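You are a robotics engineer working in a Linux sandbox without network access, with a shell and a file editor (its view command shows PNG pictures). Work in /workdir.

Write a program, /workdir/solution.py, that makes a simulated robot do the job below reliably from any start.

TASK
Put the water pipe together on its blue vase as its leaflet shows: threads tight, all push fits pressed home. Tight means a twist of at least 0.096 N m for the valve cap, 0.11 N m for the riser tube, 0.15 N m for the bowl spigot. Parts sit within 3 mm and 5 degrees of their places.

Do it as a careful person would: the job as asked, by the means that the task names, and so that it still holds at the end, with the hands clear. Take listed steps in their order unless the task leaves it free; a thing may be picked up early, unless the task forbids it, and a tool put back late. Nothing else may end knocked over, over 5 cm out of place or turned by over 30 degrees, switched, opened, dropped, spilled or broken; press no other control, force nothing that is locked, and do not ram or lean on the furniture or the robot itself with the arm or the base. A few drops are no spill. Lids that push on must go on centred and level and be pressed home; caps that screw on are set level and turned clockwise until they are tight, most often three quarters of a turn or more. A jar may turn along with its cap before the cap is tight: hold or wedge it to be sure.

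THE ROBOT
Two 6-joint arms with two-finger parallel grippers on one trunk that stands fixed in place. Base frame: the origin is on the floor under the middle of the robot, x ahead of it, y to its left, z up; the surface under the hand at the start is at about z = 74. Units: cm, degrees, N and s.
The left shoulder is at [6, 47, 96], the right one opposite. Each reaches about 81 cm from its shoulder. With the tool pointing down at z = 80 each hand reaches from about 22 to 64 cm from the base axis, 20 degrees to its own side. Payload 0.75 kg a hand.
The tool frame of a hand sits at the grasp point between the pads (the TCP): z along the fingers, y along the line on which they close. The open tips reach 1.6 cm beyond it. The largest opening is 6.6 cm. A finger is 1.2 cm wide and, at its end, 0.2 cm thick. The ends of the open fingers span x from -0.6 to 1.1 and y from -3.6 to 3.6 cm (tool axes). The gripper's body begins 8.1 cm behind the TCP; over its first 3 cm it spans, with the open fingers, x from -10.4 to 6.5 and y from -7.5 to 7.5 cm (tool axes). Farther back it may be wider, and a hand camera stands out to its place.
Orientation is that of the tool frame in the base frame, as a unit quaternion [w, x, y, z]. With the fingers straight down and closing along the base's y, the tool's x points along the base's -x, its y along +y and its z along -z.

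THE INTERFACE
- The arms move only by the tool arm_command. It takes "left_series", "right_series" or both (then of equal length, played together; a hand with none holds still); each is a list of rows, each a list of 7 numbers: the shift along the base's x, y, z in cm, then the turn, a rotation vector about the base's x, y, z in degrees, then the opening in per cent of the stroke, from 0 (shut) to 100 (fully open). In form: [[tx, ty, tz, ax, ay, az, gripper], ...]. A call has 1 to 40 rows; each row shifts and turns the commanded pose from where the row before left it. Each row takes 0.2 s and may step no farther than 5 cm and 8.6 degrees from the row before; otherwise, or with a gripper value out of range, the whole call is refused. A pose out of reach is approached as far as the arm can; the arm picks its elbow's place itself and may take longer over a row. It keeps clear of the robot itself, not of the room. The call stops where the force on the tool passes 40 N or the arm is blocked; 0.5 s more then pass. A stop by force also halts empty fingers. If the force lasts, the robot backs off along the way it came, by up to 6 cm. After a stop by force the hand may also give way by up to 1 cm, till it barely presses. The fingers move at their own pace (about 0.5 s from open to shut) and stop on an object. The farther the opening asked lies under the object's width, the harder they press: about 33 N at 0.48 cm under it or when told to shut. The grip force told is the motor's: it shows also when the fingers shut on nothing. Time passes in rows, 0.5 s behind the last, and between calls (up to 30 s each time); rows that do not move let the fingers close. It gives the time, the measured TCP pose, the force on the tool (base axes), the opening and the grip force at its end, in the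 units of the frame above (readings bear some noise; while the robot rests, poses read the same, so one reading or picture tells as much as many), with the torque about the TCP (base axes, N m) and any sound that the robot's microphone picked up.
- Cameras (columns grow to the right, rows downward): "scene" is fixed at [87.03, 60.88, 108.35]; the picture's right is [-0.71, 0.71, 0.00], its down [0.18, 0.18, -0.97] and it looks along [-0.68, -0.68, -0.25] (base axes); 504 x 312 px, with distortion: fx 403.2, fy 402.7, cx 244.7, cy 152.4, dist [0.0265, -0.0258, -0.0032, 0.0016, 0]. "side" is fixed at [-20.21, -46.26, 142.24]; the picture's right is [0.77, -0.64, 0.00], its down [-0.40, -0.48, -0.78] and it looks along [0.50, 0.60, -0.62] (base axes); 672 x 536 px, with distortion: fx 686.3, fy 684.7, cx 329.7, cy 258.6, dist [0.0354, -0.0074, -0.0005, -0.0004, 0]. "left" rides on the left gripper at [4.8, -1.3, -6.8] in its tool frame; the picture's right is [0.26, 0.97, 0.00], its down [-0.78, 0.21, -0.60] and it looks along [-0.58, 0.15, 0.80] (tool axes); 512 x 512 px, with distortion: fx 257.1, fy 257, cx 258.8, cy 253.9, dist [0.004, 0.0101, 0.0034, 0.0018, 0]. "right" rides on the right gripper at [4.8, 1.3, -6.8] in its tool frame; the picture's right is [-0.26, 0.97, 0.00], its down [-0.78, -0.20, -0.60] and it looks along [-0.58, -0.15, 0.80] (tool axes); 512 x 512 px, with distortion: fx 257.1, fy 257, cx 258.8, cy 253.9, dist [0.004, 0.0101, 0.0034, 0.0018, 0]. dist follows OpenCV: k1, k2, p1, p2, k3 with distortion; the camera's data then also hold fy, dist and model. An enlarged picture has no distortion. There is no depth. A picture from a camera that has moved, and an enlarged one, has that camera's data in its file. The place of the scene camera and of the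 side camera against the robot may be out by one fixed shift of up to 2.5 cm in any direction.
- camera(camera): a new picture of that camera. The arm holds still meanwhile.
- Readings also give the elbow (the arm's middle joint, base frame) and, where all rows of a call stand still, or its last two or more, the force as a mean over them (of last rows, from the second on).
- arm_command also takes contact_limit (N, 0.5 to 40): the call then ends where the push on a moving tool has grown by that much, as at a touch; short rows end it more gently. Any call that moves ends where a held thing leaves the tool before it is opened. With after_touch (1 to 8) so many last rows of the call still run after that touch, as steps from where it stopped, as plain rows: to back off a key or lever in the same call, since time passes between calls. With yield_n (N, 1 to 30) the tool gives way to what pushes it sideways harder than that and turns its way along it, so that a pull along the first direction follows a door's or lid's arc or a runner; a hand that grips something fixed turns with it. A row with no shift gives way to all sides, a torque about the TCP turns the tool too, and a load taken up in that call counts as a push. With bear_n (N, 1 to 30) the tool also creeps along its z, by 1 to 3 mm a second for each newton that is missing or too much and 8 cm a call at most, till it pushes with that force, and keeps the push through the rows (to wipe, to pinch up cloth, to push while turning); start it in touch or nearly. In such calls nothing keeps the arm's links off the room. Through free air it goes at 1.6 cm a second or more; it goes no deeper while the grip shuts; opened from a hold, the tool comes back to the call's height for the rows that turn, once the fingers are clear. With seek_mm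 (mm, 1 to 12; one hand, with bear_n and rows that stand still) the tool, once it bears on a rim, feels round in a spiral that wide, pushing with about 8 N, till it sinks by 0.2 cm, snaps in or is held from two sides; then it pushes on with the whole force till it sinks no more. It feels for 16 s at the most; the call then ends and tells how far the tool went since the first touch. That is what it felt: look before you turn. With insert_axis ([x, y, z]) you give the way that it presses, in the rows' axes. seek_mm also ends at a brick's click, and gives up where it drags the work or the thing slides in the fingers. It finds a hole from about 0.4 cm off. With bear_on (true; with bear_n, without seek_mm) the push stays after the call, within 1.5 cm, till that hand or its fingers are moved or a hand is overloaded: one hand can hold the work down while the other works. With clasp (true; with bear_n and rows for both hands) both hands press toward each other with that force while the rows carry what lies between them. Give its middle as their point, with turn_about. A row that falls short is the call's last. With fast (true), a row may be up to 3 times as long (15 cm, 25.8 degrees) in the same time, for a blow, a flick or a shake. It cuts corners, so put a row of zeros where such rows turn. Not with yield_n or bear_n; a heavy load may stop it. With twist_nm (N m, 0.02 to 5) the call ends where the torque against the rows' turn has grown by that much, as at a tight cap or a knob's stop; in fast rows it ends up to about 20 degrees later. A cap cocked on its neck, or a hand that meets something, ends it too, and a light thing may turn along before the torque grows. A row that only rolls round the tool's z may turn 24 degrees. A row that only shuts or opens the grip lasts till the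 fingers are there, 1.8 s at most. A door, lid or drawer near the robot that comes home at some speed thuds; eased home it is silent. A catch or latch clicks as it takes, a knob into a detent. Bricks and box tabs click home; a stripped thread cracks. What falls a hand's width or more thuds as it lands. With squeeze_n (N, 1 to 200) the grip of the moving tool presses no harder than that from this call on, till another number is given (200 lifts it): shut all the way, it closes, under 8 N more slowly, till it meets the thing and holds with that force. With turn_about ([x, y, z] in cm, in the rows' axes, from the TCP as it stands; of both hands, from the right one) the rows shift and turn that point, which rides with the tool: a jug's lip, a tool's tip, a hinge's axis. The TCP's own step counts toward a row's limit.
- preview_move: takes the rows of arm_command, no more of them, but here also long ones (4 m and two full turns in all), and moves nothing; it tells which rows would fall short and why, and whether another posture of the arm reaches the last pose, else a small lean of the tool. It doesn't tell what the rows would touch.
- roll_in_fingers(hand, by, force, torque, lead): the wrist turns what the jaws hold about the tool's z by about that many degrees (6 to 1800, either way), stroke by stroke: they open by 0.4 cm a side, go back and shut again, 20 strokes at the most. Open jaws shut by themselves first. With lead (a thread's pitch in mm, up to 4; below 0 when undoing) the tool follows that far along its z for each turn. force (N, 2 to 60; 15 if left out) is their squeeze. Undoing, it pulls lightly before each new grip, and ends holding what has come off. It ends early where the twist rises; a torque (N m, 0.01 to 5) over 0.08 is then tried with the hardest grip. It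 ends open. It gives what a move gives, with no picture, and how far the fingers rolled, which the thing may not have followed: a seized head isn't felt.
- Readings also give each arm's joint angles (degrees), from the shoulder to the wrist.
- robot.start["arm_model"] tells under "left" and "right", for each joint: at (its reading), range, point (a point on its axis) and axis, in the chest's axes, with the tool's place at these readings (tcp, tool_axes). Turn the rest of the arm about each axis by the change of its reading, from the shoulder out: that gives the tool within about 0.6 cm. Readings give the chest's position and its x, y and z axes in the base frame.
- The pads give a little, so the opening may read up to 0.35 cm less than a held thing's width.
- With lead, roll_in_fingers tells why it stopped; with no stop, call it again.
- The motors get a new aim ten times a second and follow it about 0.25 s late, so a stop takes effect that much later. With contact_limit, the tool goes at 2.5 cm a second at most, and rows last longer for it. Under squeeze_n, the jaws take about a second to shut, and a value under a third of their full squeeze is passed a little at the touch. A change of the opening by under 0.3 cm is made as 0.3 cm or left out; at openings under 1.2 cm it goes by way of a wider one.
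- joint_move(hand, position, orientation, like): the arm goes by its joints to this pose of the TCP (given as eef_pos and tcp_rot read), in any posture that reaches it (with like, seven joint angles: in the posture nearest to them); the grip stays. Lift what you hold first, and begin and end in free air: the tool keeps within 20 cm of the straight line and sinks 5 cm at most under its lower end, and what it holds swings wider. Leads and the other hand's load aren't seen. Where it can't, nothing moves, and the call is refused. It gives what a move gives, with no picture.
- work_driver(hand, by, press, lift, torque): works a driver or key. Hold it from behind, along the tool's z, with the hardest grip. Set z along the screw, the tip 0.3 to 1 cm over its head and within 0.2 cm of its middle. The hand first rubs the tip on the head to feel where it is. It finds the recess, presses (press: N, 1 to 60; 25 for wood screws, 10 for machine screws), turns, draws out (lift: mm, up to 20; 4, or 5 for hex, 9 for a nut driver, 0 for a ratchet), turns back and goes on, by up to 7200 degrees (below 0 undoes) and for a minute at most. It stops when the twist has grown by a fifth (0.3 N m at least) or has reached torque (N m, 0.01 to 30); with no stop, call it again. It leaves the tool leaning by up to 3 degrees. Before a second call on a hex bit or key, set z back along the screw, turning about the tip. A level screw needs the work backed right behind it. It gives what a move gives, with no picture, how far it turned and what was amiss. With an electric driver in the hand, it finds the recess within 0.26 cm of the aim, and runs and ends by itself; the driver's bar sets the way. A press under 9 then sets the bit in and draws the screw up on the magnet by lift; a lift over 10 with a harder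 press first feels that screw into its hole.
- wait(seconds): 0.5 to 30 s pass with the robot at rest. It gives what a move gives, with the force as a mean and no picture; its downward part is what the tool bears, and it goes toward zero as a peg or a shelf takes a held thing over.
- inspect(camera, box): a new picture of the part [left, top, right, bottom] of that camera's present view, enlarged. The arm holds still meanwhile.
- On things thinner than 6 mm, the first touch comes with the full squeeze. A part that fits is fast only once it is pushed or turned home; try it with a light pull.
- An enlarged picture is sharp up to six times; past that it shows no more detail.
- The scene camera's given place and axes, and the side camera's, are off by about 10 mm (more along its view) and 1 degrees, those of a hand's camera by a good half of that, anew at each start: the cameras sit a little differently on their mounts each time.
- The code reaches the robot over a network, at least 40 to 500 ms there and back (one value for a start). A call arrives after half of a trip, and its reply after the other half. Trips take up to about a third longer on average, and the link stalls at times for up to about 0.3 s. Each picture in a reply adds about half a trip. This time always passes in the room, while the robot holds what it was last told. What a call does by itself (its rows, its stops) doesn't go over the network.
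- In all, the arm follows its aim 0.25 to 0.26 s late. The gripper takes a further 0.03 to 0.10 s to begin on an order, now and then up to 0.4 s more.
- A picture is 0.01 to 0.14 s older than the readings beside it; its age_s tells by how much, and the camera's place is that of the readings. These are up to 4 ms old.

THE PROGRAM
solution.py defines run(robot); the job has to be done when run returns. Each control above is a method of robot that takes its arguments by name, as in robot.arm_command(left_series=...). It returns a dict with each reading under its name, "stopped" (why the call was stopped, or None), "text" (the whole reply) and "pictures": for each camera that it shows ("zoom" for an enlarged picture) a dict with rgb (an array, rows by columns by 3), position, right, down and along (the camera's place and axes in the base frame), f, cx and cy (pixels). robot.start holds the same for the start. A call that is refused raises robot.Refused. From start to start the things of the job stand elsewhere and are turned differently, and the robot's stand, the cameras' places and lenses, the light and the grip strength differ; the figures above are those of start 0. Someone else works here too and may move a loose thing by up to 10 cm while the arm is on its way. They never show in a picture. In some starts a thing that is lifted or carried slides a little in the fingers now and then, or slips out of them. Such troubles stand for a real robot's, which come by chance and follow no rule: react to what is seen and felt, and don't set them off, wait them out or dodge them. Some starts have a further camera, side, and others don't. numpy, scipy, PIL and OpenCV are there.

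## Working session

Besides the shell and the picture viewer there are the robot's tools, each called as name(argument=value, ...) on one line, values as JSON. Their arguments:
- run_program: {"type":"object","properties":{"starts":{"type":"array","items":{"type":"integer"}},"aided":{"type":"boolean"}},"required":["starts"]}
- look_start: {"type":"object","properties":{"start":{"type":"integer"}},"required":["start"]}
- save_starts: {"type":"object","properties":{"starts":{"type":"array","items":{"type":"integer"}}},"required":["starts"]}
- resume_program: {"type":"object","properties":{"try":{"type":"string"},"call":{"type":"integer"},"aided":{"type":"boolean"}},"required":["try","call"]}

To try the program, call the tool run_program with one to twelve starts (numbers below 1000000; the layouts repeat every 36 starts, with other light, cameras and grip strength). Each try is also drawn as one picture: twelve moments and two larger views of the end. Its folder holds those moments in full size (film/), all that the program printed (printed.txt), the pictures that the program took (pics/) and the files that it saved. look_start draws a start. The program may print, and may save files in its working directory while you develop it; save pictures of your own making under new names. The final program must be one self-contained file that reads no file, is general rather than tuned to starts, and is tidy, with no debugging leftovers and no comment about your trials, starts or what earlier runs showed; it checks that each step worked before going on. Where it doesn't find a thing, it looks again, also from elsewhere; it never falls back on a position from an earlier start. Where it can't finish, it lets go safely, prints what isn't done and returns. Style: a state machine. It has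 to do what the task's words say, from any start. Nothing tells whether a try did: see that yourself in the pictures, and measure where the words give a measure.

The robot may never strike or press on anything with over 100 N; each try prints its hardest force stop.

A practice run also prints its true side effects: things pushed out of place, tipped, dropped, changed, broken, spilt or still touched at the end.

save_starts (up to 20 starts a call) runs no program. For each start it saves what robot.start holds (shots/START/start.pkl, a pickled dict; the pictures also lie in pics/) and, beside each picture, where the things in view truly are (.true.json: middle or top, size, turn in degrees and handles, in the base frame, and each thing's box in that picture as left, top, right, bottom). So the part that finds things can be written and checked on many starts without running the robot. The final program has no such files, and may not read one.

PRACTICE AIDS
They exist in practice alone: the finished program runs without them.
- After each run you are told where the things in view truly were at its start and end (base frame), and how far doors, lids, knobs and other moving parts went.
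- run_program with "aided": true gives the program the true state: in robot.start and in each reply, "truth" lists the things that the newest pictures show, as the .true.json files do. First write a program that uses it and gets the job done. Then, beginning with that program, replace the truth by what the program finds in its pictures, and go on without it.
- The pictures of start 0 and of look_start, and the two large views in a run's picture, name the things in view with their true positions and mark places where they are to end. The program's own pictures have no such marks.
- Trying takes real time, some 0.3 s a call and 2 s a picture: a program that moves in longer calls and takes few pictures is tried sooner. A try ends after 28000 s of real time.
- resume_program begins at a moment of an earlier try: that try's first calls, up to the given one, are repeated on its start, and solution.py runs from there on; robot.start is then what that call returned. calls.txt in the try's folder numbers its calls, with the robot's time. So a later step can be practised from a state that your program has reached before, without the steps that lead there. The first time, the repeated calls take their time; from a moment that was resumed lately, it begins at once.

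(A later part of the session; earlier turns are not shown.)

```bash
cd /workdir/dev; cat src/f_arm.py src/h_plan.py
```

```text
# ---------------------------------------------------------------- moving an arm

class Trouble(Exception):
    """A step did not work out; the message tells what was seen or felt."""


class Arm:
    """Drives one arm to true postures, allowing for the give (degrees per N m) and the drag in its joints."""

    STROKE = 6.6
    GIVE = np.array([0.3, 0.155, 0.17, 0.7, 0.35, 1.0])
    DRAG = np.array([0.27, 0.1, 0.08, 0.1, 0.1, 0.28])
    DRAG_UNDER_LOAD = np.array([0.0, 0.08, 0.08, 0.0, 0.0, 0.0])

    def __init__(self, robot, belief, hand):
        self.robot, self.hand, self.other, self.snaps = robot, hand, None, 0
        self.model = Kinematics(robot.start, hand)
        motors = self.read(robot.start)
        self.lens = View.of(robot.start["pictures"][hand])
        self.tool = Tool(belief, self.model, motors, self.model.forward(motors).inv @ self.lens.pose)
        self.sense, self.opening, self.held, self.steadies = np.zeros(6), self.STROKE, None, False
        self.claims, self.failures = [], []
        self.aim = self.lead(motors)

    @property
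    def busy(self):
        return bool(self.held or self.steadies)

    def read(self, reply):
        self.width, self.force = reply[self.hand + "_width"], np.array(reply[self.hand + "_force"])
        self.torque = np.array(reply[self.hand + "_wrist_torque"])
        axes = Rotation.from_quat(np.roll(reply[self.hand + "_tcp_rot"], -1)).as_matrix()
        motors = np.array(reply[self.hand + "_joint angles"])[Kinematics.MOVING]
        return self.model.refined(motors, 0.03, Pose(axes, reply[self.hand + "_eef_pos"]), (0.02, 0.06))

    def heed(self, reply):
        for arm in (self, self.other):
            arm.tool.follow(arm.read(reply))
        heard = str(reply.get("heard"))
        self.snaps += heard.count("snap") - heard.count("pop")
        for arm in (self, self.other):
            if arm.held and f"({arm.hand} hand): the held thing left" in str(reply["stopped"]):
                thing, arm.held = arm.held, None
                thing.put(thing.pose, variances(0.3, 3.0))
                thing.trust = 0.0
                raise Trouble(f"the {thing.name} slipped out of the {arm.hand} hand")
        return reply

    def picture(self, box=None):
        if box is None:
            view = View.of(self.robot.camera(camera=self.hand)["pictures"][self.hand])
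        else:
            view = View.of(self.robot.inspect(camera=self.hand, box=box)["pictures"]["zoom"])
        self.tool.follow(self.model.refined(self.tool.motors, 0.2, view.pose @ self.tool.mount.inv, (0.01, 0.03)))
        return view

    def box_round(self, point, radius):
        """The square of the camera's picture that shows a ball in the room."""
        uv = self.lens.project(self.tool.camera.pose.inv @ point + radius * np.vstack([np.eye(3), -np.eye(3)]))
        half = int(np.clip(0.55 * np.ptp(uv, axis=0).max(), 43, self.lens.size.min() // 2))
        u, v = np.clip(uv.mean(0), half, self.lens.size - half).astype(int).tolist()
        return [u - half, v - half, u + half, v + half]

    def lag(self, motors, push=0.0):
        """The aim that holds the motors at these angles while the tool pushes down (N), and the drag to either side."""
        borne = (WEIGHTS.get(self.held.name, 0.3) if self.held else 0.0) - push
        load = self.model.weights(motors) - 0.01 * np.degrees(borne * self.model.jacobian(motors)[2])
        return motors - self.GIVE * load, self.DRAG + self.DRAG_UNDER_LOAD * abs(load)

    def lead(self, motors, push=0.0):
        middle, drag = self.lag(motors, push)
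        return middle + self.sense * drag

    def resync(self):
        self.aim = self.lead(self.tool.motors)

    def play(self, aims, pace, **options):
        """Takes the aim through these motor angles, at up to pace cm a row."""
        rows, before = [], self.model.forward(self.aim)
        for aim in aims:
            rates = [self.model.jacobian(q) @ (aim - self.aim) for q in np.linspace(self.aim, aim, 5)]
            count = int(max(max(norm(rate[:3]) / pace, norm(rate[3:]) / min(7.8, 8 * pace)) for rate in rates)) + 1
            for pose in map(self.model.forward, np.linspace(self.aim, aim, count + 1)[1:]):
                rows.append([*difference(pose, before, np.zeros(3)).tolist(), 100 * self.opening / self.STROKE])
                before = pose
            self.aim = aim
        for start in range(0, len(rows), 40):
            reply = self.heed(self.robot.arm_command(**{self.hand + "_series": rows[start:start + 40]}, **options))
            if reply["stopped"]:
                self.resync()
                return reply["stopped"]
        return None

    def move(self, postures, pace=4.0, free=True, push=0.0, **options):
        """Goes through true postures: in free air, or else with the tool perhaps held up by what it touches."""
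        aims, motors = [], self.tool.motors
        middle, drag = self.lag(motors, push)
        self.sense = np.clip((self.aim - middle) / drag, -1, 1)
        for goal in map(self.tool.motors_for, postures):
            sense, most = self.sense, np.minimum(0.8 + 0.3 * abs(goal - motors), 1)
            self.sense = np.clip(sense + (goal - motors) / 0.1, np.minimum(-most, sense), np.maximum(most, sense))
            if abs(sense - self.sense)[:3].max() > 1:
                aims.append(self.lead(motors, push))
            aims.append(self.lead(goal, push))
            motors = goal
        stopped = self.play(aims + aims[-1:], pace, **options)
        if free:
            self.resync()
            if stopped:
                raise Trouble(f"the {self.hand} arm was stopped: {stopped}")
        return stopped

    def glide(self, pose, pace=1.0, free=True):
        """Takes the tool to a pose along a straight line."""
        here = self.tool.pose
        shares = np.linspace(0, 1, int(norm(pose.p - here.p) / 2.5) + 2)[1:]
        solved = [self.tool.solve(step.R, step.p, self.tool.q) for step in (here.toward(pose, s) for s in shares)]
        if min(room for _, room in solved) < -4:
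            raise Trouble(f"a place is beyond the reach of the {self.hand} arm")
        return self.move([q for q, _ in solved], pace, free)

    def reach(self, pose, within, point=PINCH, pace=1.0):
        """Glides to a pose and corrects, until a point of the tool is within so many cm of its place."""
        miss = pose @ point - self.tool.pose @ point
        for attempt in range(6):
            if norm(miss * [1, 1, 0.6]) < within * (1 + attempt / 8):
                break
            askew = norm(rotvec(pose.R @ self.tool.pose.R.T)) > 1.0
            self.glide(pose if askew or norm(miss) > 1.0 else self.tool.pose.shifted(miss), pace)
            before, miss = miss, pose @ point - self.tool.pose @ point
            if attempt and norm(miss) > 0.2 + 1.5 * within and norm(miss - before) < 0.08:
                raise Trouble(f"the {self.hand} hand met something on its way")

    def lean(self, pose, force):
        """Pushes straight down with about this force (N) on what holds the tool up at a pose."""
        here, below = (self.tool.motors_for(self.tool.solve(pose.R, pose.p - depth * EZ, self.tool.q)[0]) for depth in (0, 1))
        self.sense = np.clip(3 * (below - here), -1, 1) * min(force / 5, 1)
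        return self.play([self.lead(here, force)] * 3, 0.5)

    def set_fingers(self, opening):
        self.opening = float(np.clip(opening, 0.0, self.STROKE))
        self.play([self.aim], 1.0)

    def spread(self):
        """Has empty fingers open during the next move, which clears the camera's view."""
        if not self.held:
            self.opening = self.STROKE


# ---------------------------------------------------------------- the leaflet's steps, and ways to hold the parts

class Step:
    """A part's seat on the part under it, how far above the seat the two meet, and how it is made fast.

    A push fit is pressed with the fingertips at this (height, opening); a thread needs this torque (N m).
    """

    def __init__(self, name, onto, seat, entry, offset=0.0, stem=0.0, press=None, torque=None, pinch=None):
        self.name, self.onto, self.entry, self.press, self.torque = name, onto, entry, press, torque
        self.mouth, self.pinch = entry + stem, pinch
        self.seat = Pose(p=(offset, 0, seat))


STEPS = [
    Step("white seal", "vase", 8.9, 1.6, press=(2.5, 4.3)),
    Step("hub", "white seal", -6.0, 1.82, stem=6.68, press=(10.6, 2.4)),
    Step("ball", "hub", 10.7, 1.22, -PORT),
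    Step("black seal", "hub", 11.11, 1.0, PORT, press=(1.8, 1.6)),
    Step("valve cap", "hub", 10.72, 1.2, -PORT, torque=0.096, pinch=(0.6, 2.58)),
    Step("hose spigot", "black seal", 0.5, 1.3, press=(4.1, 0.0)),
    Step("riser", "hub", 10.6, 0.85, torque=0.11, pinch=(0.45, 2.79)),
    Step("collar", "riser", 1.5, 6.9),
    Step("bead", "riser", 4.1, 4.3),
    Step("dish", "riser", 7.1, 1.3),
    Step("bowl spigot", "riser", 7.5, 0.9, torque=0.15, pinch=(0.45, 2.7)),
    Step("orange seal", "bowl spigot", 1.3, 1.5, press=(0.79, 2.6)),
    Step("head", "orange seal", 0.79, 1.21, press=(5.2, 4.75)),
    Step("lid", "head", 4.55, 0.65, press=(3.29, 0.0)),
]

# Places to pinch: the point (x, z) on the part, its width there, the slope of the wall (degrees), and how far
# a soft part is squashed to hold it.
HOLDS = {
    "vase": [(0, 9.4, 5.27)],
    "white seal": [(2.18, 2.15, 0.95), (1.91, 0.4, 0.43), (0, 2.05, 5.3, 0, 0.7)],
    "hub": [(PORT, 11.55, 2.3), (-PORT, 11.5, 1.78), (4.6, 9.7, 2.4), (-4.6, 9.7, 2.4), (0, 9.8, 5.19), (0, 7.55, 3.38)],
    "ball": [(0, 0.8, 1.2)],
    "black seal": [(0, 1.6, 2.3, 0, 0.16), (0, 0.3, 1.62, 0, 0.16)],
    "valve cap": [(0, 1.4, 2.58), (0, 0.5, 2.58)],
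    "hose spigot": [(0, 3.35, 1.34), (0, 1.7, 1.88)],
    "riser": [(0, 3.0, 1.0), (0, 6.0, 1.0), (0, 0.7, 2.79)],
    "collar": [(0, 1.5, 3.05), (0, 0.5, 3.55)],
    "bead": [(0, 1.7, 3.8)],
    "dish": [(5.5, 1.05, 0.25, 33)],
    "bowl spigot": [(0, 2.2, 1.58), (0, 0.7, 2.7)],
    "orange seal": [(0, 1.6, 2.35, 0, 0.2), (0, 0.4, 3.19, 0, 0.2)],
    "head": [(0, 4.55, 5.37), (0, 0.9, 3.57)],
    "lid": [(0, 2.8, 1.77), (0, 0.8, 5.6)],
}
AMPLE, SCANT = 1.5, 0.9
SPINS = [Pose(rot(EZ * spin)) for spin in range(0, 360, 15)]
# The far corners (x, y toward the middle, z) of the boxes that the robot keeps clear round its trunk and a shoulder.
TRUNK = np.array([[17.7, 99.0, 85.3], [15.0, -33.0, 92.0]])
PARK = np.array([10.0, -25.0, 105.0, 0.0, 100.0, 0.0])


class Grip:
    """The tool's pose in a part's frame, the part's width there, and the openings that let it in and hold it."""

    rank = 0.0

    def __init__(self, pose, width, play, closing=0.0):
        self.pose, self.width, self.opening, self.closing = pose, width, min(width + play, Arm.STROKE), closing

    @classmethod
    def on(cls, R, play, x, z, width, slope=0, squash=None):
        R = rot(EY * slope) @ R
        return cls(Pose(R, [x, 0, z] - R @ PINCH), width, play, width - squash if squash else 0.0)

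    def at(self, pose):
        return Grip(pose @ self.pose, self.width, self.opening - self.width)

    def gap(self, body):
        """The least gap to the part's own points as the hand comes in and the fingers begin to close."""
        stages = [(back, hand_balls(self.opening)) for back in (0, 0.7, 1.5, 3)] + [(0, hand_balls(self.width + 0.7))]
        return min((body.query(backed(self.pose, back) @ balls[:, :3])[0] - balls[:, 3]).min() for back, balls in stages)


@functools.lru_cache(None)
def grips(name, play):
    """The grips on a part, each ranked by its place and by the play that the open fingers leave."""
    body, found = cKDTree(SHAPES[name].surface(0.15)[0]), []
    for rank, hold in enumerate(HOLDS[name]):
        spins = range(0, 360, 30) if name == "hub" else (90, -90) if hold[0] else (0,)
        for spin, tilt in itertools.product(spins, range(-168, 181, 12)):
            grip = Grip.on(tool_axes(spin, tilt), play, *hold)
            if grip.gap(body) > 0.21:
                grip.rank = rank * (0.3 if name == "hub" else 1.5) + 5 * (AMPLE - play)
                found.append(grip)
    return found


def alike(name, pose):
    """The poses that are the same to a thing as this one."""
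    if not SHAPES[name].round:
        return [pose]
    plain = Pose(rot(EZ * heading(pose.axis)) @ rot(EY * angle(pose.axis, EZ)), pose.p)
    if abs(pose.axis[2]) > 0.7:
        return [plain @ spin for spin in SPINS]
    return [plain @ Pose(rot(EZ * (side + spin))) for side in (0, 180) for spin in (-45, -30, -20, -12, -6, 0, 6, 12, 20, 30, 45)]


def backed(tool, distance):
    return tool.shifted(-distance * tool.axis)


# ---------------------------------------------------------------- planning postures and routes

@functools.lru_cache(60)
def hand_balls(width):
    """Balls (x, y, z, radius) that cover the hand at this opening."""
    half = [(x, width / 2 + 0.08 + 0.27 * h, TIP - h, 0.08 + 0.17 * h) for h in (0.1, 0.6, 1.2, 2.0, 3.0, 4.2)
            for x in np.linspace(-0.1 - 0.25 * h, 0.76 + 0.08 * h, 3)]
    half += [(x, width / 2 + 1.5, z, 1.15) for x in (-1.7, 0, 1.7) for z in (-4.4, -6.2)]
    half += [(x, y, -8.5, 2.0) for x in (-1.1, 1.1) for y in (1.2, 3.7, 6.2)]
    half += [(4.9, 1.1, -7.5, 2.3), (-5.5, 0.5, -12, 3.2), (-8.2, 0.5, -12, 3.2)]
    return np.vstack([half, np.multiply(half, [1, -1, 1, 1]), [(0, 0, z, 4.0) for z in (-12.5, -16, -19.5)]])


def arm_balls(tool, q, balls):
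    """The middles and radii of the balls round the hand and the forearm, for a stack of postures."""
    R, tcp, elbow, wrist, _ = tool.model.chain(q)
    forearm = elbow[:, None] + (wrist - elbow)[:, None] * np.linspace(0.2, 0.9, 7)[:, None]
    middles = np.concatenate([balls[:, :3] @ R.transpose(0, 2, 1) + tcp[:, None], forearm], 1)
    return tool.base.local @ middles, np.r_[balls[:, 3], np.full(7, 3.8)]


def cloud(name, pose):
    shape = SHAPES[name]
    return pose @ shape.surface(0.4 if shape.radius < 15 else 1.2)[0]


class Space:
    """The room that an arm has among the things and the furniture."""

    def __init__(self, world, arm, floor, *unless):
        self.world, self.arm, self.tool, self.floor = world, arm, arm.tool, floor
        points = [cloud(thing.name, thing.pose) for thing in world.known() if thing not in (*unless, arm.held)]
        self.tree = cKDTree(np.vstack([*points, np.zeros((1, 3))]), balanced_tree=False)
        self.clutter = world.chart.away(world.chart.clutter())

    def balls(self):
        """The balls round the hand as it is now, and round what it holds."""
        hand = hand_balls(round(max(self.arm.width, self.arm.opening), 1))
        if not self.arm.held:
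            return hand
        load = self.arm.held.local @ self.arm.held.shape.surface(1.0)[0]
        return np.vstack([hand, np.c_[load, np.full(len(load), 0.2)]])

    def gaps(self, q, balls):
        """For each posture, the least gap between the arm and the room."""
        points, radii = arm_balls(self.tool, q, balls)
        z = points[..., 2]
        things = np.minimum(self.tree.query(points, distance_upper_bound=6.5)[0], 6.5)
        as_read = arm_balls(self.tool, q - self.tool.errors[0], balls)[0]
        trunk = norm(np.maximum((self.tool.base.local.inv @ as_read)[:, :, None] * [1, self.tool.model.side, 1] - TRUNK, 0),
                     axis=-1).min(-1)
        clutter = np.hypot(self.world.chart.read(self.clutter, points), np.maximum(z - TABLE - 3, 0))
        floor = z - self.floor - radii
        return np.min([things - radii, trunk - radii, floor + 0.5, 4 * floor - 0.3, np.maximum(clutter - radii, 0.25)], (0, 2))

    def apart(self, q, balls):
        """For each posture, the least gap to the other arm, where it is and where it is about to be."""
        other = self.arm.other
        theirs, sizes = arm_balls(other.tool, np.array([other.tool.q, *other.claims]), hand_balls(round(other.width)))
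        points, radii = arm_balls(self.tool, q, balls)
        distance, nearest = cKDTree(theirs.reshape(-1, 3)).query(points, 3)
        return (distance - sizes[nearest % len(sizes)] - radii[:, None]).min((1, 2))

    def strain(self, q, room):
        """What a posture costs for being near a joint's limit, a straight wrist or a straight arm."""
        cost = 10 / (abs(room) + 1.5) + 4 * np.exp(-(q[:, 4] / 14) ** 2) + (q[:, 3] / 80) ** 2 + (q[:, 5] / 160) ** 4
        straight = 10 * np.exp((math.degrees(self.tool.model.crank) + 10 - q[:, 2]) / 14)
        return np.where(room > 0, cost + straight, np.inf)

    def rate(self, tools, opening, rise):
        """What it costs to work at each of these tool poses, to back away from it and to rise from it."""
        R, p = np.array([tool.R for tool in tools]), np.array([tool.p for tool in tools])
        there = self.tool.solve(R, p)
        solved = [there] + [self.tool.solve(R, p + shift, there[0]) for shift in (-2 * R[..., 2], -5 * R[..., 2], rise * EZ)]
        cost = np.max([self.strain(q, room) for q, room in solved], 0)
        for failed in self.arm.failures:
            cost += 4 * np.exp(-norm(p - failed.p, axis=1) / 3 - norm(R - failed.R, axis=(1, 2)) ** 2)
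        gap = np.full(len(tools), 1.8)
        for q, _ in solved:
            some = np.isfinite(cost) & (gap > 0.08)
            gap[some] = np.minimum(gap[some], self.gaps(q[some], hand_balls(round(opening, 1))))
        return np.where(gap > 0.08, cost + 1.2 / np.maximum(gap, 0.08), np.inf)

    def route(self, goal, margin):
        """Postures that lead to the goal and, away from their ends, keep a margin to everything; or None."""
        start, balls, random = self.tool.q, self.balls(), np.random.default_rng(int(10 * margin))
        nodes = [start, goal]
        for q in (start, goal):
            pose = self.tool.at(q)
            aside = random.uniform([-0.4, -0.4, 1], [0.4, 0.4, 1], (8, 3)) * random.uniform(3, 20, (8, 1))
            for shift in (4 * EZ, 9 * EZ, 15 * EZ, -6 * pose.axis, -12 * pose.axis, *aside):
                raised, room = self.tool.solve(pose.R, pose.p + shift, q)
                nodes += [raised] * int(room > 0)
        for share, back, bend in random.uniform([-0.2, 5, -10], [1.2, 50, 35], (30, 3)):
            between = start + (goal - start) * np.clip(share + random.normal(0, 0.2, 6), 0, 1)
            nodes.append(np.clip(between + [0, -back, bend, 0, (back - bend) / 2, 0], *(self.tool.model.limits + [6, -6]).T))
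        nodes = np.array(nodes)
        ends = np.minimum(self.gaps(nodes[:2], balls), self.apart(nodes[:2], balls) - 1)
        tips = self.tool.model.chain(nodes[:2])[1]

        def clear(a, b):
            q = np.linspace(a, b, int(abs(b - a) @ [1.0, 1.0, 0.8, 0.3, 0.4, 0.2] / (margin + 0.5)) + 3)
            need = (ends - 0.25 + 0.07 * margin * norm(self.tool.model.chain(q)[1][:, None] - tips, axis=-1)).min(1)
            return (np.minimum(self.gaps(q, balls), self.apart(q, balls) - 1) >= np.minimum(need, margin)).all()

        lengths = norm((nodes[:, None] - nodes) * [1, 1, 1, 0.6, 0.6, 0.4], axis=-1) + 6
        tried = set()
        while True:
            before = dijkstra(lengths, indices=0, return_predecessors=True)[1]
            if before[1] < 0:
                return None
            path = [1]
            while path[0]:
                path.insert(0, before[path[0]])
            for edge in set(zip(path, path[1:])) - tried:
                tried.add(edge)
                lengths[edge] *= clear(*nodes[list(edge)])
            if all(lengths[edge] for edge in zip(path, path[1:])):
                return nodes[path[1:]]

    def viewpoint(self, points, distances, slopes, worth):
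        """The posture from which the camera best sees these points; worth(sight, distance) rates a line of sight."""
        target, gaze = points.mean(0), swing([-0.2, 0, 1], EZ)
        lines = list(itertools.product(range(0, 360, 15), slopes))
        R = np.array([tool_axes(azimuth, 90 - slope) for azimuth, slope in lines])
        line, roll, distance = np.array(list(itertools.product(range(len(lines)), range(5), distances))).T
        sight = R[line, :, 2]
        R = R[line] @ turns(2, np.radians(60.0 * (roll - 2))) @ gaze
        eyes = target - sight * distance[:, None]
        q, room = self.tool.solve(R, eyes - R @ self.tool.mount.p)
        cost = 0.5 * self.strain(q, room - 2) + norm(q - self.tool.q, axis=1) / 150 - worth(sight, distance)
        other, balls = self.arm.other, self.balls()
        screens = [(shape, other.tool.pose) for shape in (HAND, *fingers(round(other.width, 2)))]
        screens += [(thing.shape, thing.pose) for thing in self.world.known()]

        @functools.lru_cache(None)
        def hidden_share(k):
            eye = Pose(p=eyes[line == k][0]).inv
            near = [(shape, eye @ pose) for shape, pose in screens if in_line(
                SHAPES["white seal"], eye @ Pose(p=target), shape, eye @ pose)]
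            return hidden(eye @ points, near).mean()

        best = np.inf, None
        for i in np.argsort(cost):
            if cost[i] >= best[0] - 1.0:
                break
            total = cost[i] + 5 * hidden_share(line[i])
            if total < best[0] and self.apart(q[[i]], balls)[0] > 3 and self.gaps(q[[i]], balls)[0] > 2.2:
                best = total, q[i]
        return best[1]

    def ways(self, choice, poses, rise):
        """For each grip of a choice that will do, the best of these poses of a part at which to take it or to let it go."""
        found, up = [], np.array([pose.R[2] for pose in poses])
        for grip in choice:
            lean = up @ grip.pose.R
            askew = abs(lean[:, 1]) - abs(grip.pose.R[2, 1])
            some = np.flatnonzero((lean[:, 2] < 0.25) & (askew < 0.75))
            if len(some):
                cost = self.rate([poses[i] @ grip.pose for i in some], grip.opening, rise) + grip.rank / 2
                cost += np.degrees(np.arccos(np.minimum(-lean[some, 2], 1))) / 30 + 5 * abs(askew[some])
                found.append(Way(cost.min(), self.arm, grip, poses[some[cost.argmin()]]))
        return sorted((way for way in found if way.cost < np.inf), key=first)


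Way = collections.namedtuple("Way", "cost arm grip pose")


class Errand:
    """An arm takes a part at one pose and brings it to another, where the other arm's errand may begin."""

    def __init__(self, thing, pick, put, onward=None):
        self.thing, self.arm, self.grip, self.start, self.goal = thing, pick.arm, pick.grip, pick.pose, put.pose
        self.onward, self.cost = onward, pick.cost + put.cost + (onward.cost + 2 if onward else 0)


def hands_gap(one, other):
    """The room between two hands as they come to these grips and close, less an allowance that grows toward the wrists."""
    balls = [np.vstack([hand_balls(grip.width), hand_balls(grip.opening), hand_balls(grip.opening) - [0, 0, 2, 0]])
             for grip in (one, other)]
    sizes = [each[:, 3] + 0.08 * (TIP - each[:, 2]) for each in balls]
    return (cdist(one.pose @ balls[0][:, :3], other.pose @ balls[1][:, :3]) - sizes[0][:, None] - sizes[1]).min()


@functools.lru_cache(4000)
def spin_between(name, giver, taker):
    """The turn of a part about its axis that leaves most room between two hands with these grips, or None."""
    gap, spin = max(((hands_gap(giver, taker.at(spin)), spin) for spin in SPINS[::3 if SHAPES[name].round else 24]), key=first)
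    return spin if gap > 0.25 else None


def meeting(thing, spaces, pick, put):
    """The errand in which one hand passes a part to the other in free air, or None."""
    spin = spin_between(thing.name, pick.grip, put.grip)
    if spin is None:
        return None
    tools = {pick.arm: pick.grip.pose, put.arm: spin @ put.grip.pose}
    facing = swing(tools[pick.arm].axis - tools[put.arm].axis, put.arm.model.shoulder - pick.arm.model.shoulder)
    R = np.array([rot([pitch, 0, yaw]) @ rot(EY * roll) @ facing
                  for pitch, yaw, roll in itertools.product((-20, 0, 20), (-25, 0, 25), range(0, 360, 20))])
    spots = np.array(list(itertools.product((27, 35, 43), (-20, -10, 0, 10, 20), (TABLE + 12, TABLE + 20))), float)
    R, spots = np.tile(R, (len(spots), 1, 1)), np.repeat(spots, len(R), 0)
    p, cost, postures = spots - R @ thing.pivot, (spots[:, 2] - TABLE) / 12, {}
    for arm, tool in tools.items():
        postures[arm], room = arm.tool.solve(R @ tool.R, p + R @ tool.p)
        cost = cost + spaces[arm].strain(postures[arm], room - 6)
    for i in np.argsort(cost)[:min(60, (cost < 12).sum())]:
        poses = Pose(R[i], p[i]), Pose(R[i], p[i]) @ spin
        if spaces[pick.arm].tree.query(cloud(thing.name, poses[0]), distance_upper_bound=3)[0].min() > 3:
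            give, take = (Way(spaces[way.arm].rate([pose @ way.grip.pose], way.grip.opening, 0)[0] / 2, way.arm, way.grip, pose)
                          for way, pose in zip((pick, put), poses))
            if give.cost + take.cost < cost[i] / 2 + 1.5:
                return Errand(thing, pick, give, Errand(thing, take, put))
    return None
```

```bash
cd /workdir/dev; cat src/i_look.py src/j_errands.py; cat mk.sh from.sh lg exp/trace.py exp/go.py
```

```text
# ---------------------------------------------------------------- getting about and looking round

COLOURED = ("blue", "clay", "green", "orange", "wood", "brass", "red")
GREY = ("white", "black", "steel")
WORK_MIDDLE = np.array([40.0, 0.0, TABLE])
BOXES = ([128, 0, 384, 256], [0, 0, 256, 256], [256, 0, 512, 256])


class Crew:
    """The two arms, which keep out of each other's way and lend each other their eyes."""

    def __init__(self, robot):
        self.world = World(robot)
        self.arms, self.things, self.chart = self.world.arms, self.world.things, self.world.chart
        self.floor, self.todo = TABLE + 15, list(STEPS)

    @property
    def newest(self):
        """The part that is being fitted; those fitted before it move only with the vase."""
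        return self.things[self.todo[0].name] if self.todo else None

    def space(self, arm, *unless):
        return Space(self.world, arm, self.floor, *unless)

    def travel(self, arm, goal):
        """Takes an arm to a posture round all that is known to be in the way."""
        for attempt, margin in enumerate((2.0, 1.8, 1.2, 0.7)):
            route = self.space(arm).route(goal, margin)
            if route is not None:
                arm.move(route, 3.0 if arm.held else 4.0)
                if abs(arm.tool.q - goal).max() < 6:
                    return
            elif attempt == 0 and goal is not PARK and not arm.other.busy:
                self.park(arm.other)
        raise Trouble(f"the {arm.hand} arm found no clear way")

    def park(self, arm):
        arm.claims = arm.other.claims = []
        self.travel(arm, PARK)

    def approach(self, arm, pose, *later):
        """Takes the tool to a pose, with the other arm clear of that and of the poses that are to follow."""
        near = arm.tool.solve(later[-1].R, later[-1].p)[0]
        postures = np.array([arm.tool.solve(each.R, each.p, near)[0] for each in (pose, *later)])
        space, arm.other.claims = self.space(arm), []
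        if not arm.other.busy and space.apart(postures, space.balls()).min() < 2.5:
            self.park(arm.other)
        self.travel(arm, postures[0])
        arm.claims = list(postures)

    def calibrate(self, arm):
        """Learns where the hand's camera sits, from pictures of the fingers at two openings."""
        for opening in (3.0, Arm.STROKE):
            arm.set_fingers(opening)
            shot = Shot(self.world, arm, [120, 120, 400, 400])
            fit = shot.match(arm.tool, fingers(round(arm.width, 2))[0])
            if fit.score > 0.3:
                shot.absorb(arm.tool, fit)

    def hope(self, wanted, near):
        """Rates the chart's squares as places of missing things: near a point, or among the other parts."""
        leads = [thing.middle for thing in self.world.known() if thing.name not in FIXTURES and thing.trust > SURE]
        middle = np.mean([*leads, WORK_MIDDLE], 0) if near is None else near
        hope = np.exp(-norm((self.chart.spots - middle)[..., :2] / ([28, 40] if near is None else 14), axis=-1) ** (
            2 if near is None else 1))
        hope *= np.clip(self.chart.away(self.chart.clutter()) / 8, 0.05, 1)
        if self.things["leaflet"].known:
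            behind = self.things["leaflet"].pose.inv @ self.chart.spots
            hope *= (behind[..., 0] < -8) | (abs(behind[..., 1]) > 21)
        for thing in map(self.things.get, wanted):
            if 0 < thing.trust <= SURE:
                hope += 6 * (norm((self.chart.spots - thing.middle)[..., :2], axis=-1) < 6)
        return hope

    def search(self, wanted, views, near=None):
        """Looks over the table, from one place after another, until the wanted things are found."""
        self.chart.searched[:] = 0
        sights = [EZ]
        for count in range(views):
            if all(self.things[name].trust > SURE for name in wanted):
                break
            promise = ndimage.gaussian_filter(self.hope(wanted, near) * 0.4 ** self.chart.searched, 7, mode="constant")
            spot = self.chart.spots[np.unravel_index(promise.argmax(), promise.shape)]
            self.chart.searched += norm(self.chart.spots - spot, axis=-1) < 9
            arm = min(self.arms, key=lambda arm: norm(spot - arm.model.shoulder))
            ring = spot + np.array([4 * level(azimuth) + EZ for azimuth in range(0, 360, 45)])
            if norm((arm.other.tool.pose.p - spot)[:2]) < 32:
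                self.park(arm.other)
            arm.spread()
            arm.other.claims = []
            q = self.space(arm).viewpoint(ring, (30, 34, 40), (50, 62, 74, 86), lambda sight, distance: (
                -3 * sight[:, 2] - distance / 10 - (sight @ np.transpose(sights)).max(1) ** 9))
            if q is not None:
                self.travel(arm, q)
                sights.append(unit(spot - arm.tool.camera.pose.p))
                self.sweep(arm, near is not None or count > 7)

    def sweep(self, arm, fallen):
        self.world.relax()
        shots = [Shot(self.world, arm, box) for box in BOXES]
        for shot in shots:
            self.world.review(shot)
            self.world.scan(shot, COLOURED, fallen)
        if self.floor > TABLE:
            self.world.seek_leaflet(arm)
        for shot in shots:
            self.world.scan(shot, GREY, fallen)
        for shot in shots:
            self.chart.add(shot)

    def look(self, arm, point, radius, *things):
        """Checks things in one close picture of a place."""
        shot = Shot(self.world, arm, arm.box_round(point, radius))
        return [self.world.check(shot, thing, thing if thing is self.newest else thing.base) for thing in things]

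    def make_sure(self, arm, thing, insist=True):
        """Checks that a thing is where it is believed to be, if need be through the other hand's camera."""
        seen = self.look(arm, thing.middle, thing.shape.radius + 1, thing)[0]
        if not seen and (insist or seen is False):
            if not arm.other.busy:
                self.watch(arm.other, thing, arm.tool, thing.middle, min(thing.shape.radius, 2.0))
            if not self.look(arm.other, thing.middle, thing.shape.radius + 1, thing)[0]:
                thing.trust = SURE if thing.parent else 0.0
                raise Trouble(f"the {thing.name} was not seen where it should be")

    def find_again(self, thing):
        """Looks for a thing near its place in a hand or on the pipe, and then over the table."""
        idle = [arm for arm in self.arms if not arm.held]
        for share in (1.0, 2.0, 3.0) if thing.parent or thing.middle[2] > TABLE + 7 else ():
            arm = min(idle, key=lambda arm: norm(thing.middle - arm.model.shoulder))
            thing.jostle(share)
            self.watch(arm, thing, arm.tool, thing.middle, min(thing.shape.radius, 2.0))
            fit = self.look(arm, thing.middle, thing.shape.radius + 1 + share, thing)[0]
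            if fit and fit.score > 0.5:
                thing.trust = 1.0
                return
        if thing.parent or thing.name == "vase":
            thing.trust = 0.0
        self.search([thing.name], 10, thing.middle)
        if not thing.known:
            raise Trouble(f"the {thing.name} was not found")
        thing.trust = max(thing.trust, SURE + 0.01)
        for arm in self.arms:
            if arm.held and arm.held.parent is not arm.tool:
                arm.held = None

    def face_leaflet(self):
        """Looks at the leaflet from far enough off to see both of its ends."""
        leaflet = self.things["leaflet"]
        spot = leaflet.middle if leaflet.known else WORK_MIDDLE + [30, 0, 12]
        arm = min(self.arms, key=lambda arm: norm(spot - arm.model.shoulder))
        self.park(arm.other)
        q = self.space(arm).viewpoint(spot[None] - 2 * EX, (42, 48, 54), (15, 25, 35), lambda sight, distance: (
            5 * sight[:, 0] + distance / 10))
        if q is not None:
            self.travel(arm, q)
            leaflet.trust /= 2
            self.world.seek_leaflet(arm)

    def watch(self, arm, thing, reference, point, radius):
        """Takes an arm to where its camera tells most about how a thing lies against another."""
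        doubt = self.world.doubt_between(thing, reference, point)[:3, :3] + 0.02 ** 2 * np.eye(3)

        def worth(sight, distance):
            along = sight[:, :, None] * sight[:, None]
            gain = (along / 0.012 ** 2 + (np.eye(3) - along) / 0.0015 ** 2) / distance[:, None, None] ** 2
            return -np.log(np.trace(np.linalg.inv(np.linalg.inv(doubt) + gain), axis1=1, axis2=2)) - distance / 12

        ring = point + np.array([radius * level(azimuth) + z * EZ for azimuth in range(0, 360, 45) for z in (-0.7, 0.7)])
        arm.spread()
        arm.claims = []
        q = self.space(arm).viewpoint(ring, (15, 19, 24, 31), (12, 24, 38), worth)
        if q is None:
            raise Trouble(f"the {arm.hand} camera found no place from which to see the {thing.name}")
        self.travel(arm, q)


# ---------------------------------------------------------------- choosing places and errands

def footprint(thing):
    return norm((thing.pose @ thing.shape.corners - thing.middle)[:, :2], axis=1).max()


def lift(thing):
    """How far a part has to rise before it is free; a raised one may stand in or round something."""
    raised = thing.middle[2] > TABLE + 5 and thing.name != "vase"
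    return max([4.5] + [step.mouth + 2 for step in STEPS if raised and step.name == thing.name])


class Planner(Crew):
    def loose(self):
        return [thing for thing in self.world.known() if not thing.parent and thing.name not in FIXTURES + ("vase",)]

    def distances(self, things):
        """For each square of the chart, the level distance to the nearest of these things."""
        points = np.vstack([cloud(thing.name, thing.pose) for thing in things] + [np.zeros((1, 3))])
        return cKDTree(np.unique(points[:, :2].round(1), axis=0)).query(self.chart.spots[..., :2])[0]

    def free_table(self):
        """For each square, how far the table round it is known to be free of all but the kit's own parts."""
        fixtures = self.distances([thing for thing in self.world.known() if thing.name in FIXTURES])
        return np.minimum(np.minimum(fixtures, self.chart.away(self.chart.clutter()) + 1), self.inside + 3)

    def fence(self):
        """Notes the area within which the parts lay; things are only ever put down there."""
        points = np.vstack([cloud(thing.name, thing.pose) for thing in self.loose() + [self.things["vase"]]])
        sides = ConvexHull(points[:, :2]).equations
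        self.inside = -(self.chart.spots[..., :2] @ sides[:, :2].T + sides[:, 2]).max(-1)

    def spans(self, spots):
        """The level distances of spots from the nearer shoulder and from the farther one."""
        return np.sort([norm((spots - arm.model.shoulder)[..., :2], axis=-1) for arm in self.arms], 0)

    def awkwardness(self, spots):
        """How badly the pipe would stand at these spots for one arm to work from above while the other watches."""
        near, far = self.spans(spots)
        return 3 * np.maximum(near - 49.5, 0) + np.maximum(38 - near, 0) + 0.4 * np.maximum(far - 68, 0) + np.maximum(
            28 - spots[..., 0], 0)

    def best_site(self):
        vase = self.things["vase"]
        cost = self.awkwardness(self.chart.spots) + 0.05 * norm(self.chart.spots - vase.pose.p, axis=-1)
        cost += 10 * np.maximum(7.5 - self.free_table(), 0)
        for name, room in (("rack", 9), ("leaflet", 10)):
            cost += np.maximum(room - self.distances([self.things[name]] * self.things[name].known), 0)
        for thing in self.loose():
            distance = self.distances([thing])
            cost += (2.5 + 3 * (thing.name in ("hub", "dish"))) * (distance < 7.0) + 0.7 * (distance < 9)
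        return self.chart.spots[np.unravel_index(cost.argmin(), cost.shape)]

    def seat(self, step):
        return self.things[step.onto].pose @ step.seat

    def holder(self, thing):
        return next((arm for arm in self.arms if arm.held is thing), None)

    def picks(self, thing, *unless):
        """The ways to take a part from where it is, or else the way in which it is held."""
        arm = self.holder(thing)
        if arm:
            return [Way(0.0, arm, Grip(thing.local.inv, arm.width, 1.1), thing.pose)]
        spaces, found = [self.space(arm, thing, *unless) for arm in self.arms], []
        for play in (AMPLE, SCANT):
            if sum(way.cost < 10 for way in found) < 3:
                found += [way for space in spaces for way in space.ways(
                    grips(thing.name, play), alike(thing.name, thing.pose), lift(thing))]
        return found

    def errand_to(self, thing, picks, goals, rise):
        """The best errand that brings a part to one of some poses, from which it can rise so far, or None."""
        spaces = {arm: self.space(arm, thing) for arm in self.arms}
        errands = []
        for arm in self.arms:
            own = {pick.grip: pick for pick in picks if pick.arm is arm}
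            errands += [Errand(thing, own[put.grip], put) for put in spaces[arm].ways(own, goals, rise)]
        best = min(errands, key=price, default=None)
        if not picks or thing.name == "vase" or best and best.cost < min(map(price, picks)) + 9:
            return best
        puts = [put for arm in {pick.arm.other for pick in picks} for put in spaces[arm].ways(grips(thing.name, AMPLE), goals, rise)]
        pairs = sorted(((pick.cost + put.cost, pick, put) for pick in picks for put in puts if pick.arm is not put.arm), key=first)
        relays = (meeting(thing, spaces, pick, put) for cost, pick, put in pairs[:400] if not best or cost + 5 < best.cost)
        return min([*errands, *itertools.islice(filter(None, relays), 3)], key=price, default=None)

    def fitting(self, step):
        thing = self.things[step.name]
        return self.errand_to(thing, self.picks(thing), [self.seat(step) @ spin for spin in SPINS], step.mouth + 2)

    def clearing(self, thing, *shunned):
        """The errand that takes a part to a free place away from some spots, or None."""
        picks, rest = self.picks(thing), resting(thing.name, thing.pose)
        others = self.distances([other for other in self.loose() + [self.things["vase"]] if other is not thing])
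        room = np.min([others, self.free_table(), *(norm(self.chart.spots - spot, axis=-1) - 8.5 for spot in shunned)], 0)
        cost = 12 / np.clip(room - footprint(thing), 0.01, 4.0) + (np.maximum(self.spans(self.chart.spots)[0] - 50, 0) / 4) ** 2
        cost += norm(self.chart.spots - thing.middle, axis=-1) / 15
        for _ in range(8):
            spot = self.chart.spots[np.unravel_index(cost.argmin(), cost.shape)]
            if cost.min() > 40:
                break
            cost[norm(self.chart.spots - spot, axis=-1) < 4] = np.inf
            moved = rest.shifted((spot - rest @ thing.pivot) * [1, 1, 0])
            errand = self.errand_to(thing, picks, [moved.turned(spin.R, spot) for spin in SPINS], 4.0)
            if errand:
                return errand
        return None

    def easing(self, thing):
        """The errand that brings a part to a handier place, or else takes away a neighbour that hems it in."""
        errand = self.clearing(thing, thing.middle)
        near = sorted(self.loose(), key=lambda other: norm(other.middle - thing.middle) - other.shape.radius)
        for other in [other for other in near if other is not thing][:3]:
            if not errand and not self.holder(thing) and self.picks(thing, other):
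                errand = self.clearing(other, thing.middle)
        return errand
#!/bin/bash
# mk.sh [exp]: build solution.py from src (+ tracing and an experiment)
cd /workdir/dev
if [ -z "$1" ]; then cat src/*.py > ../solution.py; else cat src/*.py exp/trace.py exp/$1.py > ../solution.py; fi
python3 -m py_compile ../solution.py && wc -l ../solution.py
#!/bin/bash
# from.sh [run/ck_file]: traced job from a checkpoint (or from the start)
cd /workdir/dev
if [ -z "$1" ]; then A=None; else A="'$1'"; fi
echo "def run(robot): traced(*begin(robot,$A))" > exp/go.py; ./mk.sh go
#!/bin/bash
# lg run [from-pattern]: compact log
sed -n "/${2:-.}/,\$p" /workdir/runs/$1*/log.txt | sed -e 's/  */ /g' -e 's/\[ /[/g' -e 's/ \]/]/g' -e 's/, / /g' -e 's/ \. arm_//' -e "s/ check//" -e "s/stopped in row/STOP/" -e "s/; the commanded pose is now the measured one//" -e "s/ (\(right\|left\) hand)//" -e "s/hand out of reach approached as far as the arm can//" -e "s/ Mz [-0-9.]*//" -e "s/ y-\?[0-9]*$//" | cut -c1-${W:-190}


# ---- development tracing (not part of the final program)
import pickle, time, os, sys, traceback
cv2.setNumThreads(1)
np.set_printoptions(precision=2,suppress=True,linewidth=220)
NAME={'water pipe vase':'vase','large white seal':'white seal','water pipe hub':'hub','valve ball':'ball','small black seal':'black seal','valve cap':'valve cap','hose spigot':'hose spigot','riser tube':'riser','brass collar':'collar','green stem bead':'bead','coal dish':'dish','bowl spigot':'bowl spigot','orange bowl seal':'orange seal','clay pipe head':'head','coal lid':'lid'}
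class T: f=None; n=0; t=0; truth={}; fresh={}; pics=0; last=None
def log(*a):
    if T.f is None: T.f=open('log.txt','w')
    print(T.n,*[round(float(x),2) if isinstance(x,(float,np.floating)) else x for x in a],file=T.f,flush=True)
USUAL=('eef_pos','tcp_rot','force','torque','width','angles','elbow','chest','time','text','pictures','truth','stopped','joints allow')
class Spy:
    def __init__(s,robot): s.robot=robot; s.start=robot.start; s.Refused=robot.Refused
    def __getattr__(s,name):
        def call(**k):
            r=getattr(s.robot,name)(**k); T.n+=1; T.t=r.get('time',T.t)
            if r.get('truth'): T.fresh={NAME[t['name']]:t for t in r['truth'] if t['name'] in NAME}; T.truth.update(T.fresh)
            if name not in('camera','inspect'):
                T.last=r; h=k.get('hand') or ('left' if 'left_series' in k else 'right')
                log('   .',name[:4],h[0],len(k.get(h+'_series',[])),{a:b for a,b in k.items() if 'series' not in a and a!='hand'} or '',np.array(r[h+'_eef_pos']),'F',np.array(r[h+'_force']),'Mz',r[h+'_wrist_torque'][2],'w',r[h+'_width'],r[h+'_grip_force'],r['stopped'] or '',{a:b for a,b in r.items() if not any(u in a for u in USUAL)} or '')
            return r
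        return call
def overlay(fit,text,size=300):
    view,shape,pose=fit.view,fit.shape,fit.pose
    uv=view.project(pose@shape.corners); lo,hi=np.maximum(uv.min(0),0),np.minimum(uv.max(0),view.size); s=max((hi-lo).max()*1.3,20); c=(lo+hi)/2; k=size/s
    M=np.array([[k,0,size/2-k*c[0]],[0,k,size/2-k*c[1]]]); im=cv2.warpAffine(view.rgb,M,(size,size),flags=cv2.INTER_CUBIC)
    if hasattr(fit,'agreement') and len(fit.agreement)==len(fit.outline.uv):
        for (u,v),a in zip(fit.outline.uv*k+M[:,2],fit.agreement): cv2.circle(im,(int(u*16),int(v*16)),10,(0,255,0) if a>.35 else (255,0,0),-1,cv2.LINE_AA,4)
    im=np.ascontiguousarray(im[::-1,::-1,::-1]); cv2.putText(im,text,(3,14),0,.45,(0,255,255),1)
    T.pics+=1; cv2.imwrite(f'fit_{T.n:04d}_{T.pics:04d}_{text.split(":")[0].replace(" ","_")}.jpg',im)
def after(cls,name):
    def wrap_(hook):
        old=getattr(cls,name)
        def new(*a,**k): r=old(*a,**k); hook(r,*a,**k); return r
        new.__name__=name; setattr(cls,name,new)
    return wrap_
def told(th):
    t=T.fresh.get(th.name)
    return f"{th.middle} t{angle(th.pose.axis,EZ):.1f}"+(f" loc {th.local.p}" if th.parent else '')+(f" TRUE {t['centre']} t{t['tilt']} y{t['yaw']:.0f}" if t else '')
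@after(Shot,'match')
def _(fit,shot,frame,shape,*a):
    if not a: T.fit=fit
@after(World,'check')
def _(r,world,shot,th,*a):
    f=r or T.fit
    if f is not T.fit: log('  MOVED',th.name,T.fit.score)
    if r is None and f.share<.15: return
    if not QUIET[0] or r is False: 
        log('  check',shot.arm.hand[0],th.name,'ok' if r else r,f.score,f.share,round(getattr(f,'surprise',-1)),told(th)); overlay(f,f'{th.name}: {T.n} {f.score:.2f} {"ok" if r else r}')
QUIET=[0]
_review=World.review
def review(w,s): QUIET[0]=1; _review(w,s); QUIET[0]=0
World.review=review
@after(World,'admit')
def _(r,world,shot,th,fit): log('  FOUND',shot.arm.hand[0],th.name,fit.score,'weak',fit.weakest(),told(th)); overlay(fit,f'found {th.name}: {T.n} {fit.score:.2f}')
@after(Shot,'sheet')
def _(r,shot): log('  sheet',r[0],r[1].p,heading(r[1].R[:,0]))
class Saver(pickle.Pickler):
    def persistent_id(s,o):
        if isinstance(o,Spy): return ('robot',0)
        if isinstance(o,type) and globals().get(o.__name__) is o: return ('cls',o.__name__)
        if isinstance(o,Shape): return ('shape',[k for k in SHAPES if SHAPES[k] is o][0])
        if isinstance(o,Step): return ('step',STEPS.index(o))
def save(job,state):
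    with open(f'ck_{T.n:04d}_{state}.pkl','wb') as f: Saver(f).dump((job,state,T.n))
def load(path,robot):
    class L(pickle.Unpickler):
        def persistent_load(s,i): return {'robot':lambda k:robot,'cls':globals().get,'shape':SHAPES.get,'step':STEPS.__getitem__}[i[0]](i[1])
    job,state,T.n=L(open(path,'rb')).load(); return job,state
@after(Arm,'glide')
def _(r,arm,pose,*a,**k):
  if T.f is not sys.stdout: T.f.seek(T.f.tell()-1); print(' miss',(10*(arm.tool.pose@PINCH-pose@PINCH)).round(1),file=T.f)
def traced(job,state,stop=None):
    while state:
        log('STATE',state.__name__,job.todo[0].name if job.todo else '',f'{T.t:.0f}s cpu {time.process_time():.0f}'); save(job,state.__name__)
        if stop and stop(job,state.__name__): return
        try: state=job.attempt(state)
        except Exception: log(traceback.format_exc()); return
        e=job.errand
        if state and state.__name__ in('take','offer','fit','set_down') and e and e.cost<np.inf: log('ERRAND',e.arm.hand,e.thing.name,e.cost,'fit' if job.arrive.__name__=='fit' and not e.onward else e.goal.p,(e.grip.pose@PINCH)[::2],'tilts',angle((e.start@e.grip.pose).axis,-EZ),angle((e.goal@e.grip.pose).axis,-EZ))
def begin(robot,ck=None,stop=None):
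    robot=Spy(robot)
    if ck: job,state=load('/workdir/runs/'+ck,robot); job.robot=robot
    else:
        job,state=Job(robot),'survey'
        for a in job.arms: a.lens.rgb=None
    return job,getattr(job,state)
_play=Arm.play
def play(arm,aims,pace,**k):
    a,m,t=arm.aim.copy(),arm.tool.motors.copy(),T.t; r=_play(arm,aims,pace,**k)
    with open('moves.pk','ab') as f: pickle.dump((T.n,arm.hand,t,T.t,a,np.array(aims),m,arm.tool.motors.copy(),arm.sense.copy(),arm.lag(m),arm.lag(arm.tool.motors),sys._getframe(1).f_code.co_name,sys._getframe(1).f_locals.get('free')),f)
    return r
Arm.play=play
Arm.snaps=0; Arm.steadies=False; Arm.failures=[]; Job.seated=0; Job.tries=0
import builtins
def print(*a,**k):
    if 'file' not in k and T.f is not sys.stdout: log('PRINT',*a)
    else: builtins.print(*a,**k)
def run(robot): traced(*begin(robot,'024_start6/ck_0348_screw.pkl'))
```

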